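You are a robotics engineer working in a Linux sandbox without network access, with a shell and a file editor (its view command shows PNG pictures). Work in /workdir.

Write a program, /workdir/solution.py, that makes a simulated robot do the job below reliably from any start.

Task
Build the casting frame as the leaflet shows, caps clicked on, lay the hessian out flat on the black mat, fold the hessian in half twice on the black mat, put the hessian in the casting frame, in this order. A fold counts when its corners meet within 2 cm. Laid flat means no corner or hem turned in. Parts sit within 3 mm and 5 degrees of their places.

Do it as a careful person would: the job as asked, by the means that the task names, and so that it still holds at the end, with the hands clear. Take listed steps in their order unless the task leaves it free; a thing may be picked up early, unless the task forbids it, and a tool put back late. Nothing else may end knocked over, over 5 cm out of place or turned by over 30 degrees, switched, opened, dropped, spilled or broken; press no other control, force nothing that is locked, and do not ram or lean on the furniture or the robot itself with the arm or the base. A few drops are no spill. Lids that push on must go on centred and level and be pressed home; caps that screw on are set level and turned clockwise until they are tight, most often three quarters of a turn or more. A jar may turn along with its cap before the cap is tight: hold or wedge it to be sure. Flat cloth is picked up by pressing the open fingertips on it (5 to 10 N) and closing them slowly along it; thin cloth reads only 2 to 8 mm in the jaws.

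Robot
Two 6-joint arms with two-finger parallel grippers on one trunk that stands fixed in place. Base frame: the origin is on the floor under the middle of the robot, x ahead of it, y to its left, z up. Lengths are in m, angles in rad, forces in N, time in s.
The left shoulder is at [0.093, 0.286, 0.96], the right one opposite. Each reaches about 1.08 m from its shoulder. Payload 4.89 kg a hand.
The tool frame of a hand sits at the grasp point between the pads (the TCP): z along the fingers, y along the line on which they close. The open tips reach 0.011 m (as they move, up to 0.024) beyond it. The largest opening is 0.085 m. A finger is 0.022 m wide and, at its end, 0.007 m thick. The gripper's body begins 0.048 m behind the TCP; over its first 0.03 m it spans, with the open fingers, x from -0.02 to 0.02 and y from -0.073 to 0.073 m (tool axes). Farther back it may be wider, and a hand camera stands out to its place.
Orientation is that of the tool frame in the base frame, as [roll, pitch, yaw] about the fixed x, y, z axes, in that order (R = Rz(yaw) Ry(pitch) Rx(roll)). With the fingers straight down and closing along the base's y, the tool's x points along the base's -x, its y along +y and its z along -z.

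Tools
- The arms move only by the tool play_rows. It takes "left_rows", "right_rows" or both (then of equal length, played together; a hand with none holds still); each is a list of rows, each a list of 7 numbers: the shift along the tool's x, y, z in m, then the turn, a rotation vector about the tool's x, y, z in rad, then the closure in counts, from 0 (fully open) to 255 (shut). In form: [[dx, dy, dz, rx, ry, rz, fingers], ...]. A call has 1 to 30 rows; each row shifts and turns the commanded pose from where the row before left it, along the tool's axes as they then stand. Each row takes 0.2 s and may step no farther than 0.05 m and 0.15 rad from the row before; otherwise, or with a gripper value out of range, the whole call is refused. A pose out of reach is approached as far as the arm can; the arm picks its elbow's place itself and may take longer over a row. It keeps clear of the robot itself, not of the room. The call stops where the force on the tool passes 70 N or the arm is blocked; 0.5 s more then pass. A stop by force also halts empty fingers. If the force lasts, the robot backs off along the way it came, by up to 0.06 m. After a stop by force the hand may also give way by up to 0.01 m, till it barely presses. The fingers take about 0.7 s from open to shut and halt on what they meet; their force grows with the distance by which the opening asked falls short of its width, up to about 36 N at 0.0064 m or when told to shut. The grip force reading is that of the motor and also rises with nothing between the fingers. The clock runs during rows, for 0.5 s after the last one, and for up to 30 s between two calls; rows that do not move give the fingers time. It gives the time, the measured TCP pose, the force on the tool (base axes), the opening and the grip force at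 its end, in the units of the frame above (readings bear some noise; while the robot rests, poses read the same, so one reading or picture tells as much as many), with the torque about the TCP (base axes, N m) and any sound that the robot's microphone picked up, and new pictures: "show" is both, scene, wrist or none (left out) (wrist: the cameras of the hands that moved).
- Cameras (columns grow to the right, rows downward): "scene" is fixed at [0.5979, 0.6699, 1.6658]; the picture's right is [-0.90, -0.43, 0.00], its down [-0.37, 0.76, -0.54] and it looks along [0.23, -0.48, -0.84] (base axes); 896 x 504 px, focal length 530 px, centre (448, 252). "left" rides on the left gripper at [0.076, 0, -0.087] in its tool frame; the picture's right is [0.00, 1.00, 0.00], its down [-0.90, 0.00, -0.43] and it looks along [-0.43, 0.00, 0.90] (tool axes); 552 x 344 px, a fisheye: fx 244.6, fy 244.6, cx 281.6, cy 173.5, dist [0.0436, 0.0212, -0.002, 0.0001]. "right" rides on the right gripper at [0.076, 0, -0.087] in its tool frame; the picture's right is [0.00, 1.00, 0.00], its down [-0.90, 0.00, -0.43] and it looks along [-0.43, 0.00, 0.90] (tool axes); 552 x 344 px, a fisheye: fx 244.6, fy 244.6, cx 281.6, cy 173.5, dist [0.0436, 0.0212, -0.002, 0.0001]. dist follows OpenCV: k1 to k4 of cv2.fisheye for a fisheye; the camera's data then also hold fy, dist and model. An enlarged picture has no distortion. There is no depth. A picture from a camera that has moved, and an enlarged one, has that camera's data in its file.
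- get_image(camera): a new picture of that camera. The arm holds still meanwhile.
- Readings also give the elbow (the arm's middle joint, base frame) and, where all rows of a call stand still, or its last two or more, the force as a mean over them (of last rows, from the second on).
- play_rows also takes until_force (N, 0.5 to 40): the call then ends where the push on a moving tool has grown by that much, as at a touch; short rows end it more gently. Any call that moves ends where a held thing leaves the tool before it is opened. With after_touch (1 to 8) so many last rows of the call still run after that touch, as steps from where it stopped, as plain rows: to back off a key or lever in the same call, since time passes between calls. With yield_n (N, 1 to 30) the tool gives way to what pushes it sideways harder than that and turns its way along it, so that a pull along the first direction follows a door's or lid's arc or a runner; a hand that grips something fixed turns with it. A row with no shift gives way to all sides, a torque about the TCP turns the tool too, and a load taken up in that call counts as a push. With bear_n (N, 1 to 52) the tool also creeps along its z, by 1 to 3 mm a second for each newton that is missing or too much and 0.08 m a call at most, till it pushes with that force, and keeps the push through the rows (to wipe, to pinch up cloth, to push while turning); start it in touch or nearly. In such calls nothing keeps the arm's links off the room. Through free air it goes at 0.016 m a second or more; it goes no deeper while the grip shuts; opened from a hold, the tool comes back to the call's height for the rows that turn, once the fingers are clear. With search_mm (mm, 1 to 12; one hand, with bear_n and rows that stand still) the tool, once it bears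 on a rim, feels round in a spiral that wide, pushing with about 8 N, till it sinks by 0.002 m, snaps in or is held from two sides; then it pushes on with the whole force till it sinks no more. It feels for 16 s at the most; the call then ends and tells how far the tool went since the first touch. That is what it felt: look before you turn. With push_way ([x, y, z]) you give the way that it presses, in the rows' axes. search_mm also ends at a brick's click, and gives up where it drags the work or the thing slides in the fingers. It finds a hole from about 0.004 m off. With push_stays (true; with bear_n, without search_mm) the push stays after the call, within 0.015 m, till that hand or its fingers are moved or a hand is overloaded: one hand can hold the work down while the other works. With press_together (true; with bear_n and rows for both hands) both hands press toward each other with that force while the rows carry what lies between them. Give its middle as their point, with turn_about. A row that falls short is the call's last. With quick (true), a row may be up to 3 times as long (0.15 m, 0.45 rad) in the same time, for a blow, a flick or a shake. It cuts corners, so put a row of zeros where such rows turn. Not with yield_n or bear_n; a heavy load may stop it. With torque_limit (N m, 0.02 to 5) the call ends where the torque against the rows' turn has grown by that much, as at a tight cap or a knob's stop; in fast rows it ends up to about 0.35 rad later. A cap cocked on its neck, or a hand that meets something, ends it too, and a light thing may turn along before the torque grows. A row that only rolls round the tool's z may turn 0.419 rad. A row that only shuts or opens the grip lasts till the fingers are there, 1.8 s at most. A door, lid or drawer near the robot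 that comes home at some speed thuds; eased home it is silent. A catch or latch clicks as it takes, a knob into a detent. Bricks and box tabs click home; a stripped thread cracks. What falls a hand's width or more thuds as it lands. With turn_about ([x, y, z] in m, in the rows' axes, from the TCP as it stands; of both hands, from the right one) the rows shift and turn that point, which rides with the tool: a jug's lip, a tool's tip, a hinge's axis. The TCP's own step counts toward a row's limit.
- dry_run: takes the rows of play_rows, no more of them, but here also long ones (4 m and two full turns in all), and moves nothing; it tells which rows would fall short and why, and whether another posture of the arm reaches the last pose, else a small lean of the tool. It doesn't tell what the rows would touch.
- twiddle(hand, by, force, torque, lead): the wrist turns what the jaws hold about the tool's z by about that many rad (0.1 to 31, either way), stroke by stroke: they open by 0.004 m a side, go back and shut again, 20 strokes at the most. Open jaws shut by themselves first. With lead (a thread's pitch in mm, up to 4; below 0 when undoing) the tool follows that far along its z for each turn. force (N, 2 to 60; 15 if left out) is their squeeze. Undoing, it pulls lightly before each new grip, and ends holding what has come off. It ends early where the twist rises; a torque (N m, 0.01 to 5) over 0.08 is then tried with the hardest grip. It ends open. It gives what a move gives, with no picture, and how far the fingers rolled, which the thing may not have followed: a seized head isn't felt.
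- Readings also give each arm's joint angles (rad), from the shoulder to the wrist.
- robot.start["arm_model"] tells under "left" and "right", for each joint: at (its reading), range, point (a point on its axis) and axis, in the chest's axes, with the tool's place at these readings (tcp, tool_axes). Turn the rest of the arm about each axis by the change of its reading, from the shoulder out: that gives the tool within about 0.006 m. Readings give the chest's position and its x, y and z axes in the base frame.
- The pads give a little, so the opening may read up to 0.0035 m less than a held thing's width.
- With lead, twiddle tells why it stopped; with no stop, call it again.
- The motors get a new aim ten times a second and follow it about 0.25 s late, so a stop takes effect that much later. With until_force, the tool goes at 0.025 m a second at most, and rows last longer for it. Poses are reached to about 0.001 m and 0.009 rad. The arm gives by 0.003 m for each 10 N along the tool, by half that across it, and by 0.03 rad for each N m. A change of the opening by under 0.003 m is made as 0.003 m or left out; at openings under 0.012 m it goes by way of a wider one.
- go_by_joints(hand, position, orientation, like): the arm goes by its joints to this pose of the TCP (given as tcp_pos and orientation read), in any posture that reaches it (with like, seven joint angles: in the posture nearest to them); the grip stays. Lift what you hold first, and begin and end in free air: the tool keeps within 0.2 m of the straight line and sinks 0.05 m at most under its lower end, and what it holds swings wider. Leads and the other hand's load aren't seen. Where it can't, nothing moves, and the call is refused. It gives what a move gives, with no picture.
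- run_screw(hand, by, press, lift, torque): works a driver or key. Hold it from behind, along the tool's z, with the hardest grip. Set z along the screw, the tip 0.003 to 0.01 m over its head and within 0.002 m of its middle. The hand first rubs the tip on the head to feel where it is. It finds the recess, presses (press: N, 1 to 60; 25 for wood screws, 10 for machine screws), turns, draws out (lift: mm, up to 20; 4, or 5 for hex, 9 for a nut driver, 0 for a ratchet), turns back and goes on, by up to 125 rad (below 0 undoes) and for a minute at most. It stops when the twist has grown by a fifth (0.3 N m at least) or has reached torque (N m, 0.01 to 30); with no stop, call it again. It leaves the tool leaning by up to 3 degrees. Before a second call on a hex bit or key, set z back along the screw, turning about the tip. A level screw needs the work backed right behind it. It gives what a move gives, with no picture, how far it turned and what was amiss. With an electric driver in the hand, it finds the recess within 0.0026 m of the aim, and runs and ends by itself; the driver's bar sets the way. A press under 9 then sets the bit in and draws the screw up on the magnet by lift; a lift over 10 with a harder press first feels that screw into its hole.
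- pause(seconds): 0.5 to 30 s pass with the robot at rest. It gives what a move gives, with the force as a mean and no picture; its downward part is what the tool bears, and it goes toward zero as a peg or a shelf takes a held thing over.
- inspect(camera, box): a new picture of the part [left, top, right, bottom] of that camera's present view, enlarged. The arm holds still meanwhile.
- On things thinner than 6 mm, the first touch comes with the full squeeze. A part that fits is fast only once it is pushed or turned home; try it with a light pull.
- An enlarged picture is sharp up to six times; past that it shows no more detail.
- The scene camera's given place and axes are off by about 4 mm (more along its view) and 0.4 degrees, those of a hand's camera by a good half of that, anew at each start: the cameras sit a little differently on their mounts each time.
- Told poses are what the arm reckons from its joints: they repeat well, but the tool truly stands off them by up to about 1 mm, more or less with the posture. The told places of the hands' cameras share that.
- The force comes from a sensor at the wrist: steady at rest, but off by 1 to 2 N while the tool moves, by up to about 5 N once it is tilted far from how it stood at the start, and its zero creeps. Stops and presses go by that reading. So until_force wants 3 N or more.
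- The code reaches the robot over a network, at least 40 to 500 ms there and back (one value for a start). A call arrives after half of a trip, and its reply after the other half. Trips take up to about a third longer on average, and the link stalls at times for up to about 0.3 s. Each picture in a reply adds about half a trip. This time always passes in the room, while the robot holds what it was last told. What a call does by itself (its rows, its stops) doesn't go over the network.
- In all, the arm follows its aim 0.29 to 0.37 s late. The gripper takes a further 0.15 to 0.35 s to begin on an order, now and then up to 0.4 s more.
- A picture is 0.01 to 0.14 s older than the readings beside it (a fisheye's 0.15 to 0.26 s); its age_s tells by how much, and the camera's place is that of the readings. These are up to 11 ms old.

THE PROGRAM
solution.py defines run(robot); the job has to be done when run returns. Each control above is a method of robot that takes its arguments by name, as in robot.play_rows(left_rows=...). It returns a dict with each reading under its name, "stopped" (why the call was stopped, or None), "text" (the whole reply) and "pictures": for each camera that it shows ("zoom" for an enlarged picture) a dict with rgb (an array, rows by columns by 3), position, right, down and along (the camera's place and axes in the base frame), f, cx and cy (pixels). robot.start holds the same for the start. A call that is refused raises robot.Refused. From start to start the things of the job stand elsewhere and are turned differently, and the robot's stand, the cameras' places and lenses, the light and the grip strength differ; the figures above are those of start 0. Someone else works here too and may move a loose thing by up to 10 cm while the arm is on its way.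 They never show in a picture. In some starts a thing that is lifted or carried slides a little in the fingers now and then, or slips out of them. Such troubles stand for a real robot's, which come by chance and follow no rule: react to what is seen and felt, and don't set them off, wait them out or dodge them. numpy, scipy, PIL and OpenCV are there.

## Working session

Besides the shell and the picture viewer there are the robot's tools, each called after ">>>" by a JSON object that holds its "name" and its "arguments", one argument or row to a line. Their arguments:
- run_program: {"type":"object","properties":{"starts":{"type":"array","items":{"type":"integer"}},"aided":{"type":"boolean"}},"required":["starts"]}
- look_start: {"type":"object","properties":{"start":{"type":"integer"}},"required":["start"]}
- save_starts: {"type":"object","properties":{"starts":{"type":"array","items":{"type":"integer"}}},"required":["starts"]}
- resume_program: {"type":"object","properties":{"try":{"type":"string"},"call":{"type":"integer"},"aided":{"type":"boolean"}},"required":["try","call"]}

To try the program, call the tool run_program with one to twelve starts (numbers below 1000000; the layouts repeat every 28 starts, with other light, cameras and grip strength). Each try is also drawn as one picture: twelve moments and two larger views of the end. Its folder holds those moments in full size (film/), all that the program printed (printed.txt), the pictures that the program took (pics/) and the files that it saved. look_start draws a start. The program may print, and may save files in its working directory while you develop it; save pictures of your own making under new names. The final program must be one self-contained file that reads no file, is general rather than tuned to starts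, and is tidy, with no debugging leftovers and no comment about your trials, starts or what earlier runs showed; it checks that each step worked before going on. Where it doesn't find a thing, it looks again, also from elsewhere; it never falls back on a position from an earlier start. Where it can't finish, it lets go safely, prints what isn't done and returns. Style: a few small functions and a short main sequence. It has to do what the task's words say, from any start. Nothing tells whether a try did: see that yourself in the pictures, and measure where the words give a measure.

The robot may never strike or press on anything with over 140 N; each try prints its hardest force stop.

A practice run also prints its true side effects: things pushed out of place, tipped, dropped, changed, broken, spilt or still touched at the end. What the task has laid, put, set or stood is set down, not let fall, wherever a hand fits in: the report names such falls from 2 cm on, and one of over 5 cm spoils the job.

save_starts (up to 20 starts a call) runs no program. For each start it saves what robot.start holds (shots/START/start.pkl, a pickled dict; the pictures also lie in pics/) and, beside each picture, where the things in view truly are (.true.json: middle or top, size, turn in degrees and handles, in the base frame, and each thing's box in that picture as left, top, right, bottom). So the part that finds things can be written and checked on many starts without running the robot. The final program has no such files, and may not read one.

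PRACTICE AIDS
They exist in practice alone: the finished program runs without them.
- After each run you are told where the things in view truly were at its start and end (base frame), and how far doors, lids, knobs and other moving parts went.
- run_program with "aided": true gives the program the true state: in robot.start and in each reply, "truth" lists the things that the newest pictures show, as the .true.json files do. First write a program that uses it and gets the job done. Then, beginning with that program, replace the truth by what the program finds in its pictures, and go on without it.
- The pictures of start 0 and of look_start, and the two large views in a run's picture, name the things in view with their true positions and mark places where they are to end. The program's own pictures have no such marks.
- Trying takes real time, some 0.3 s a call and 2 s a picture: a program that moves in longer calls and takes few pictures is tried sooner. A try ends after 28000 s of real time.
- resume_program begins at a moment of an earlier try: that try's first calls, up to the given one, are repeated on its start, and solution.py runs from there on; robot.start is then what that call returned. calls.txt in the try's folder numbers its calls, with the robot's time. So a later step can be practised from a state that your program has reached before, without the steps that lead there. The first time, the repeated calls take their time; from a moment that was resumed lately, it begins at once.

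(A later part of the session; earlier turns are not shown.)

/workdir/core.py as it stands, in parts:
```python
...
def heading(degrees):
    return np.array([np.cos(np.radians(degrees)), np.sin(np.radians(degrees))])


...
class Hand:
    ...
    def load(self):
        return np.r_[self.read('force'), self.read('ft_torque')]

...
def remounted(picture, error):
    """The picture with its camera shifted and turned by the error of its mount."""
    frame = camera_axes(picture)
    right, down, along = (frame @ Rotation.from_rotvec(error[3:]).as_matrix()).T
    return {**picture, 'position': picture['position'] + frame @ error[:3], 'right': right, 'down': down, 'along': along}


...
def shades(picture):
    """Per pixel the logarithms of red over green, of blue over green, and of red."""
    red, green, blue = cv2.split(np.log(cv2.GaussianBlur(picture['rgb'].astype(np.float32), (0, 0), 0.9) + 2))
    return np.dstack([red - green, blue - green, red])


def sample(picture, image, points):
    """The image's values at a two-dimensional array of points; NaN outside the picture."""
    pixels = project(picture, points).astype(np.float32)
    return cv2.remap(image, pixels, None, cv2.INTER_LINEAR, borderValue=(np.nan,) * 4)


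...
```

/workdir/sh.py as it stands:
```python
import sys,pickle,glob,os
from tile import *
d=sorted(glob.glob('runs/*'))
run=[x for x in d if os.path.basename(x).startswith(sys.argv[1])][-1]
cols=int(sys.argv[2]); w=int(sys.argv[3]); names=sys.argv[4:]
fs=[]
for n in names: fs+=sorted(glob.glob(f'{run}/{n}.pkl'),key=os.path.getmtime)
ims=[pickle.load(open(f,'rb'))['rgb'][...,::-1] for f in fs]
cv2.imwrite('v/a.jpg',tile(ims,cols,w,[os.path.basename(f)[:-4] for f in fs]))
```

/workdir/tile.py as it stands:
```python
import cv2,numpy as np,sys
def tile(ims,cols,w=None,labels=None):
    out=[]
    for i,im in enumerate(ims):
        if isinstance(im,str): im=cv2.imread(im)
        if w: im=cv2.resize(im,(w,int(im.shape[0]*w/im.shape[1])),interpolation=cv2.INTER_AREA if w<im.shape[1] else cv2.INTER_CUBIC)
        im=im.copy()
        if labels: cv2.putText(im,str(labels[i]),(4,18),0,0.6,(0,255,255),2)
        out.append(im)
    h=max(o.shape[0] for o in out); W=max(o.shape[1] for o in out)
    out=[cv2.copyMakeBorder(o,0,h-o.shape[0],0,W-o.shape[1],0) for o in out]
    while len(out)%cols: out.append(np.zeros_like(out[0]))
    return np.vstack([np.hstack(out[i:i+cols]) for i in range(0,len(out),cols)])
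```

View /workdir/v/a.jpg

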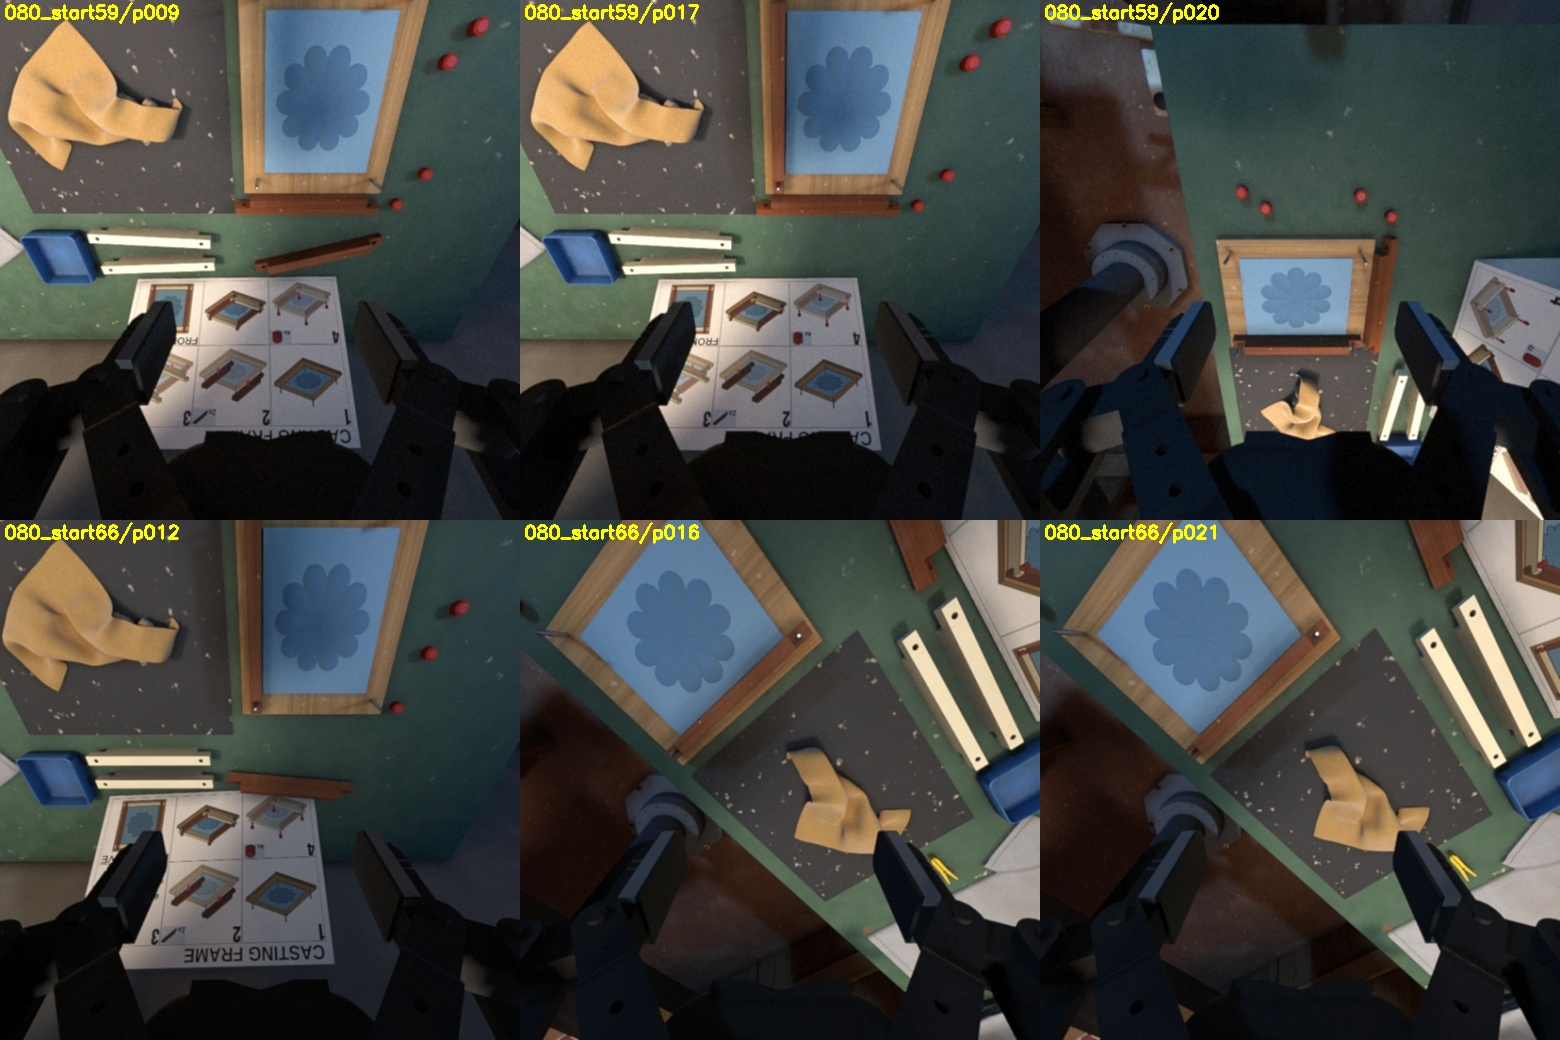

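```bash
cd /workdir && awk -F'[][]' '{split($2,a," "); if (a[1]>125 && a[1]<200) print}' runs/080_start58/log.txt | cut -c1-150 | sed -E 's/ [0-9]+s\]//; s/  +/ /g; s/ p[0-9]+//' | head -70
```

```text
[126 down L[0.8475 0.3977 0.8172][-0. -0.1 0. ] F[0.5, 0.3, 0.4] T[-0.03, 0.02, 0.02] w=0.0 [0.8475 0.3975 0.8187 0.0441]
[129 down L[0.6912 0.3971 0.8173][ 0. -0.1 0. ] F[-0.1, -0.4, 1.7] T[0.02, 0.03, 0.01] w=0.0 [0.6915 0.3974 0.8187 0.0441]
[130 pressed home [-1.4693 -1.3693] [([0.771, 0.212, 0.776], 0), ([0.771, 0.397, 0.776], 0)]
[135 closer [ 0.9781 0.0149 -85.6563]
[142 gripped L[0.9713 0.0315 0.7825][-85.7 22.2 1.5] F[-0.7, -0.6, 1.8] T[0.13, 0.01, 0.03] w=0.018
[145 in hand [ 1.4796 -0.9789 1.9104] [0.1776 0.3894 0. 1.3366 0. 1.1183] 0.0180 [([0.662, 0.304, 0.846], 1), ([1.033, 0.025, 0.758
[150 thread L[0.6616 0.3228 0.8348][-90.3 -0. -0.2] F[0.1, -0.3, -0.6] T[0.05, 0.0, 0.0] w=0.018
[151 thread L[0.6616 0.3226 0.8339][-90.3 -0. -0.2] F[-0.2, 0.2, -0.7] T[0.0, -0.04, 0.0] w=0.018
[152 thread L[0.6615 0.3226 0.8316][-90.3 -0. -0.2] F[0.0, 0.0, -0.6] T[0.01, -0.01, 0.02] w=0.018
[153 thread L[0.6617 0.3225 0.8304][-90.3 -0. -0.2] F[-0.2, 0.4, -0.6] T[-0.04, -0.04, 0.02] w=0.018
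[154 thread L[0.6615 0.3225 0.8281][-90.3 -0. -0.2] F[0.1, 0.3, -0.6] T[-0.01, 0.02, 0.02] w=0.018
[155 thread L[0.6616 0.3226 0.8267][-90.3 -0. -0.2] F[-0.1, 0.4, -0.3] T[-0.03, -0.02, 0.0] w=0.018
[156 thread L[0.6617 0.3229 0.8242][-90.3 -0. -0.2] F[0.1, 0.3, -0.5] T[-0.05, 0.0, 0.01] w=0.018
[157 thread L[0.6616 0.3226 0.823 ][-90.3 -0. -0.2] F[0.1, 0.4, -0.4] T[-0.05, 0.01, 0.0] w=0.018
[158 thread L[0.6615 0.3225 0.8208][-90.3 -0. -0.2] F[0.0, 0.1, -0.7] T[-0.01, -0.01, 0.02] w=0.018
[159 thread L[0.6615 0.3227 0.8195][-90.3 -0. -0.2] F[0.1, 0.4, -1.0] T[-0.04, 0.0, 0.02] w=0.018
[160 thread L[0.6615 0.3226 0.8179][-90.3 0. -0. ] F[0.2, 0.2, 1.6] T[0.1, 0.02, 0.02] w=0.018
[161 thread L[0.6617 0.3223 0.8171][-90.3 0.1 0.2] F[-0.2, -0.8, 3.0] T[0.19, -0.01, 0.03] w=0.018
[162 caught
[162 thread L[0.6618 0.3226 0.8165][-90.3 0.2 -0. ] F[1.5, -2.2, 2.3] T[0.17, -0.07, 0.01] w=0.018
[163 caught
[163 thread L[0.6615 0.3226 0.8163][-90.2 0.1 -0.2] F[1.5, -2.3, 0.0] T[0.03, 0.03, 0.08] w=0.018
[164 thread L[0.6612 0.3225 0.8153][-90.3 -0. 0.1] F[0.0, -1.0, 3.2] T[0.17, 0.07, 0.05] w=0.018
[165 caught
[165 thread L[0.6615 0.3225 0.8144][-90.3 0.2 -0. ] F[1.4, -1.4, 2.0] T[0.07, -0.1, 0.03] w=0.018
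[166 caught
[166 thread L[0.6614 0.3225 0.8143][-90.2 0.1 -0.2] F[1.2, -2.1, -0.2] T[0.01, -0.04, 0.1] w=0.018
[167 thread L[0.6614 0.3222 0.8138][-90.3 -0. 0.1] F[-0.3, -0.7, 3.0] T[0.13, 0.05, 0.05] w=0.018
[168 caught
[168 thread L[0.6618 0.3221 0.8129][-90.3 0.1 -0.1] F[0.9, -3.1, 2.9] T[0.11, -0.05, 0.03] w=0.018
[169 caught
[169 thread L[0.6616 0.3221 0.8127][-90.4 0.1 -0.2] F[1.1, -2.8, 2.7] T[0.07, -0.06, -0.01] w=0.018
[170 caught
[170 thread L[0.6614 0.3221 0.8127][-90.3 -0. -0.2] F[1.0, -2.7, 0.8] T[0.02, -0.07, 0.0] w=0.018
[171 thread L[0.6614 0.3221 0.8126][-90.3 -0. -0.2] F[-0.4, 0.2, 5.3] T[-0.03, -0.02, 0.01] w=0.018
[172 caught
[172 thread L[0.6616 0.3221 0.8125][-90.4 0.1 -0.2] F[0.4, -2.7, 4.8] T[0.06, -0.05, -0.02] w=0.018
[173 caught
[173 thread L[0.6616 0.3221 0.8124][-90.4 0.1 -0.2] F[0.0, -0.4, 5.3] T[0.09, 0.04, -0.04] w=0.018
[174 caught
[174 thread L[0.6617 0.3223 0.8122][-90.5 0.1 -0.2] F[0.2, 0.0, 5.2] T[-0.01, 0.05, -0.07] w=0.018
[175 caught
[175 thread L[0.6618 0.3223 0.812 ][-90.4 0.1 -0.3] F[0.0, -0.2, 5.4] T[-0.03, 0.02, -0.06] w=0.018
[176 caught
[176 thread L[0.6618 0.3224 0.8118][-90.4 0.1 -0.3] F[0.6, -2.7, 4.9] T[0.01, -0.02, -0.05] w=0.018
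[177 caught
[177 thread L[0.6616 0.3226 0.8116][-90.4 0.1 -0.4] F[1.2, -2.9, 3.0] T[-0.07, -0.02, -0.02] w=0.018
[178 home L[0.6616 0.3225 0.8116][-90.4 0.1 -0.3] F[1.0, -0.4, 0.4] T[-0.01, -0.02, 0.04] w=0.018 [ 0.6616 0.3229 0.7972 -89.9559]
[182 down L[0.6617 0.2408 0.8222][-89.8 -0.1 0.2] F[-0.8, -0.3, 2.0] T[0.03, -0.07, 0.02] w=0.0 [ 0.6616 0.2414 0.8187 -89.9559]
[183 jiggled L[0.6626 0.2413 0.822 ][-89.9 0.1 0.2] F[2.5, -1.3, 4.6] T[0.03, -0.09, -0.02] w=0.0
[184 down L[0.6626 0.2413 0.822 ][-89.9 0.2 0.1] F[-0.2, -0.7, 2.2] T[0.1, -0.05, 0.01] w=0.0 [ 0.6616 0.2414 0.8187 -89.9559]
[185 jiggled L[0.6629 0.2412 0.822 ][-89.9 0.1 -0.1] F[2.0, -1.9, 6.0] T[0.08, -0.12, -0.02] w=0.0
[186 down L[0.6629 0.2411 0.822 ][-90. -0.1 0.2] F[0.1, 0.0, 1.0] T[0.02, -0.06, 0.0] w=0.0 [ 0.6616 0.2414 0.8187 -89.9559]
[187 jiggled L[0.6633 0.2415 0.822 ][-90. 0. 0.2] F[2.6, 1.1, 6.5] T[0.15, -0.05, -0.02] w=0.0
[188 down L[0.6633 0.2415 0.822 ][-90. -0.2 0.3] F[0.8, -0.2, 1.2] T[0.02, 0.04, 0.0] w=0.0 [ 0.6616 0.2414 0.8187 -89.9559]
[189 jiggled L[0.6631 0.2422 0.8222][-90.1 -0. -0.1] F[2.1, 1.1, 5.8] T[0.12, 0.0, -0.02] w=0.0
[190 down L[0.663 0.242 0.8222][-90.1 0.1 0.3] F[0.4, -0.1, 2.2] T[0.02, 0.02, 0.01] w=0.0 [ 0.6616 0.2414 0.8187 -89.9559]
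[193 down L[0.6611 0.3672 0.8346][-89.7 0.1 0.3] F[0.3, 0.0, 1.2] T[-0.01, -0.01, 0.01] w=0.0 [ 0.6615 0.3674 0.8187 -89.9559]
[194 jiggled L[0.6624 0.3675 0.8344][-89.6 0.3 0.4] F[0.5, -0.1, 6.2] T[0.1, -0.07, 0.0] w=0.0
[195 down L[0.6625 0.3675 0.8344][-89.9 -0. 0.2] F[0.2, 0.3, 1.1] T[0.04, -0.06, 0.01] w=0.0 [ 0.6615 0.3674 0.8187 -89.9559]
[196 jiggled L[0.6627 0.3672 0.8344][-89.9 -0. 0.1] F[0.9, 0.6, 6.5] T[0.08, -0.11, -0.01] w=0.0
[197 down L[0.6626 0.3671 0.8344][-90. 0.1 0.2] F[0.3, 0.0, 1.4] T[-0.03, -0.06, 0.02] w=0.0 [ 0.6615 0.3674 0.8187 -89.9559]
[198 jiggled L[0.6625 0.3682 0.8345][-90. 0.1 0.2] F[2.4, 1.3, 6.5] T[0.11, -0.06, 0.0] w=0.0
[199 down L[0.6627 0.3681 0.8345][-90. -0. 0.2] F[-0.2, 0.3, 2.7] T[0.0, -0.04, 0.02] w=0.0 [ 0.6615 0.3674 0.8187 -89.9559]
```

```bash
cd /workdir && cat > t_col.py <<'E'
import core,pickle,sys,glob
from core import *
np.set_printoptions(precision=2,suppress=True,linewidth=200)
for d in sorted(glob.glob('runs/080_*')):
    p=pickle.load(open(d+'/p007.pkl','rb')); p=remounted(p,p['err']); im=shades(p)
    def at(P): return np.nanmedian(sample(p,im,np.array(P,float)[None])[0],0)
    def line(t,z=0.776,o=0): return [np.r_[np.array(t['centre'][:2])+s*heading(t['yaw'])+(o,0),z] for s in np.linspace(-.07,.07,15)]
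    T=lambda n:[t for t in p['truth'] if t['name']==n]
    lo=T('long fence')[0]; sh=T('short fence')[0]
    print(d[-2:],'long',at(line(lo)),'side',at(line(lo,0.76,-0.009)),'short',at(line(sh)),'side',at(line(sh,0.76,-0.009)),'base',at([(0.878,y,0.758) for y in np.linspace(.23,.38,9)]),'hes',at([(0.77,y,0.755) for y in np.linspace(-.04,.0,9)]),'leaf',at([(1.085,y,0.765) for y in np.linspace(.17,.28,9)]),'tab',at([(0.99,y,0.74) for y in np.linspace(.5,.55,9)]))
E
python3 t_col.py
```

```text
56 long [ 0.48 -0.35  4.64] side [ 0.55 -0.49  3.32] short [ 0.05 -0.19  5.5 ] side [ 0.05 -0.21  4.67] base [ 0.23 -0.36  4.97] hes [ 0.2  -0.38  5.15] leaf [ 0.03 -0.04  4.8 ] tab [-0.33 -0.06  3.76]
57 long [ 0.59 -0.46  4.97] side [ 0.57 -0.55  3.64] short [ 0.   -0.14  5.55] side [ 0.15 -0.29  4.84] base [ 0.31 -0.43  5.22] hes [ 0.31 -0.49  5.28] leaf [ 0.12 -0.14  5.4 ] tab [-0.19 -0.19  4.18]
58 long [ 0.53 -0.32  4.46] side [ 0.62 -0.37  3.51] short [ 0.08 -0.19  5.52] side [ 0.17 -0.29  4.82] base [ 0.28 -0.32  4.82] hes [ 0.28 -0.4   5.2 ] leaf [ 0.08 -0.03  4.97] tab [-0.3  -0.03  3.64]
59 long [ 0.51 -0.34  4.74] side [ 0.55 -0.39  3.67] short [ 0.   -0.06  5.55] side [ 0.11 -0.23  4.97] base [ 0.26 -0.35  5.09] hes [ 0.25 -0.38  5.42] leaf [ 0.06 -0.02  5.1 ] tab [-0.28 -0.05  3.92]
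60 long [ 0.46 -0.31  4.7 ] side [ 0.53 -0.41  3.46] short [ 0.01 -0.14  5.54] side [ 0.05 -0.19  4.77] base [ 0.2  -0.29  4.99] hes [ 0.2  -0.37  5.16] leaf [-0.02  0.02  5.05] tab [-0.36 -0.03  3.84]
61 long [ 0.63 -0.47  4.61] side [ 0.76 -0.51  3.27] short [ 0.13 -0.27  5.44] side [ 0.21 -0.33  4.64] base [ 0.37 -0.43  4.89] hes [ 0.38 -0.48  4.99] leaf [ 0.15 -0.12  5.07] tab [-0.18 -0.16  3.84]
62 long [ 0.53 -0.45  4.78] side [ 0.57 -0.56  3.44] short [ 0.03 -0.25  5.55] side [ 0.1  -0.28  4.66] base [ 0.28 -0.43  5.05] hes [ 0.27 -0.48  5.16] leaf [ 0.07 -0.13  5.12] tab [-0.26 -0.16  3.94]
63 long [ 0.48 -0.33  4.56] side [ 0.62 -0.53  3.37] short [ 0.08 -0.17  5.42] side [ 0.08 -0.18  4.57] base [ 0.23 -0.32  4.9 ] hes [ 0.24 -0.36  5.05] leaf [-0.02  0.06  4.13] tab [-0.34 -0.04  3.72]
64 long [ 0.52 -0.41  4.8 ] side [ 0.61 -0.64  3.62] short [ 0.05 -0.18  5.47] side [ 0.1  -0.28  4.6 ] base [ 0.25 -0.42  5.06] hes [ 0.25 -0.42  5.05] leaf [ 0.06 -0.07  5.15] tab [-0.26 -0.15  3.97]
65 long [ 0.51 -0.44  4.8 ] side [ 0.5 -0.5  3.6] short [ 0.01 -0.18  5.55] side [ 0.07 -0.26  4.77] base [ 0.24 -0.42  5.08] hes [ 0.24 -0.47  5.21] leaf [ 0.05 -0.1   5.22] tab [-0.28 -0.15  3.98]
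66 long [ 0.48 -0.29  4.49] side [ 0.58 -0.36  3.4 ] short [ 0.08 -0.18  5.54] side [ 0.1  -0.2   4.73] base [ 0.24 -0.3   4.89] hes [ 0.25 -0.39  5.19] leaf [ 0.04 -0.02  4.62] tab [-0.35 -0.    3.66]
67 long [ 0.54 -0.51  4.73] side [ 0.58 -0.62  3.26] short [ 0.06 -0.28  5.46] side [ 0.11 -0.32  4.49] base [ 0.27 -0.49  5.04] hes [ 0.28 -0.54  5.05] leaf [ 0.07 -0.15  5.01] tab [-0.25 -0.21  3.92]
```

```bash
cd /workdir && cat > t_moved.py <<'E'
import pickle,glob,sys,numpy as np,os
# jumps of untouched things between consecutive pictures
for d in sorted(sum([glob.glob(f'runs/{r}_*') for r in sys.argv[1:]],[])):
    first={}; out=[]
    fs=sorted(glob.glob(d+'/p*.pkl'))
    seen={}
    for f in fs:
        p=pickle.load(open(f,'rb'))
        for t in p['truth'] or []:
            c=np.array(t.get('centre',t.get('top'))); n=t['name']
            L=seen.setdefault(n,[])
            if all(np.linalg.norm(c[:2]-a[:2])>0.012 for a in L):
                onframe=abs(c[0]-.77)<.115 and abs(c[1]-.305)<.1 and n!='casting frame'
                if not onframe and c[2]<0.8 or 'leaf' in n:
                    L.append(c); 
                    if len(L)>{'long fence':2,'short fence':2,'pin cap':4}.get(n,1) and not (abs(c[0]-.942)<.008 and abs(c[1]-.305)<.008): out.append((os.path.basename(f)[:4],n,c.tolist(),t.get('tilt')))
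    if out: print(d[5:],out[:5])
E
python3 t_moved.py 076 080; python3 sh.py 080_start56 4 400 p022 p023 p024 p025 p026 p027 p034 p035
```

```text
076_start57 [('p022', 'short fence', [0.894, 0.304, 0.776], 0)]
076_start58 [('p013', 'long fence', [1.051, 0.329, 0.749], 90)]
076_start61 [('p033', 'pin cap', [0.857, 0.455, 0.749], 0), ('p035', 'pin cap', [0.813, 0.479, 0.749], 0)]
076_start62 [('p034', 'pin cap', [0.948, 0.418, 0.749], 0)]
076_start64 [('p026', 'short fence', [0.654, 0.305, 0.786], 6)]
076_start65 [('p029', 'short fence', [0.956, 0.306, 0.758], 0), ('p032', 'short fence', [0.654, 0.305, 0.786], 6)]
076_start66 [('p017', 'short fence', [0.962, 0.065, 0.75], 94)]
080_start59 [('p009', 'long fence', [0.921, 0.297, 0.757], 59)]
080_start61 [('p029', 'pin cap', [0.835, 0.546, 0.749], 0)]
080_start64 [('p015', 'short fence', [1.012, 0.026, 0.758], 0), ('p033', 'short fence', [1.042, 0.019, 0.758], 0), ('p035', 'short fence', [1.056, 0.29, 0.749], 90), ('p055', 'short fence', [0.761, 0.138, 0.76], 0)]
080_start65 [('p018', 'short fence', [0.987, 0.268, 0.749], 90), ('p064', 'short fence', [0.758, 0.138, 0.76], 0)]
080_start66 [('p012', 'long fence', [1.049, 0.279, 0.76], 38)]
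```

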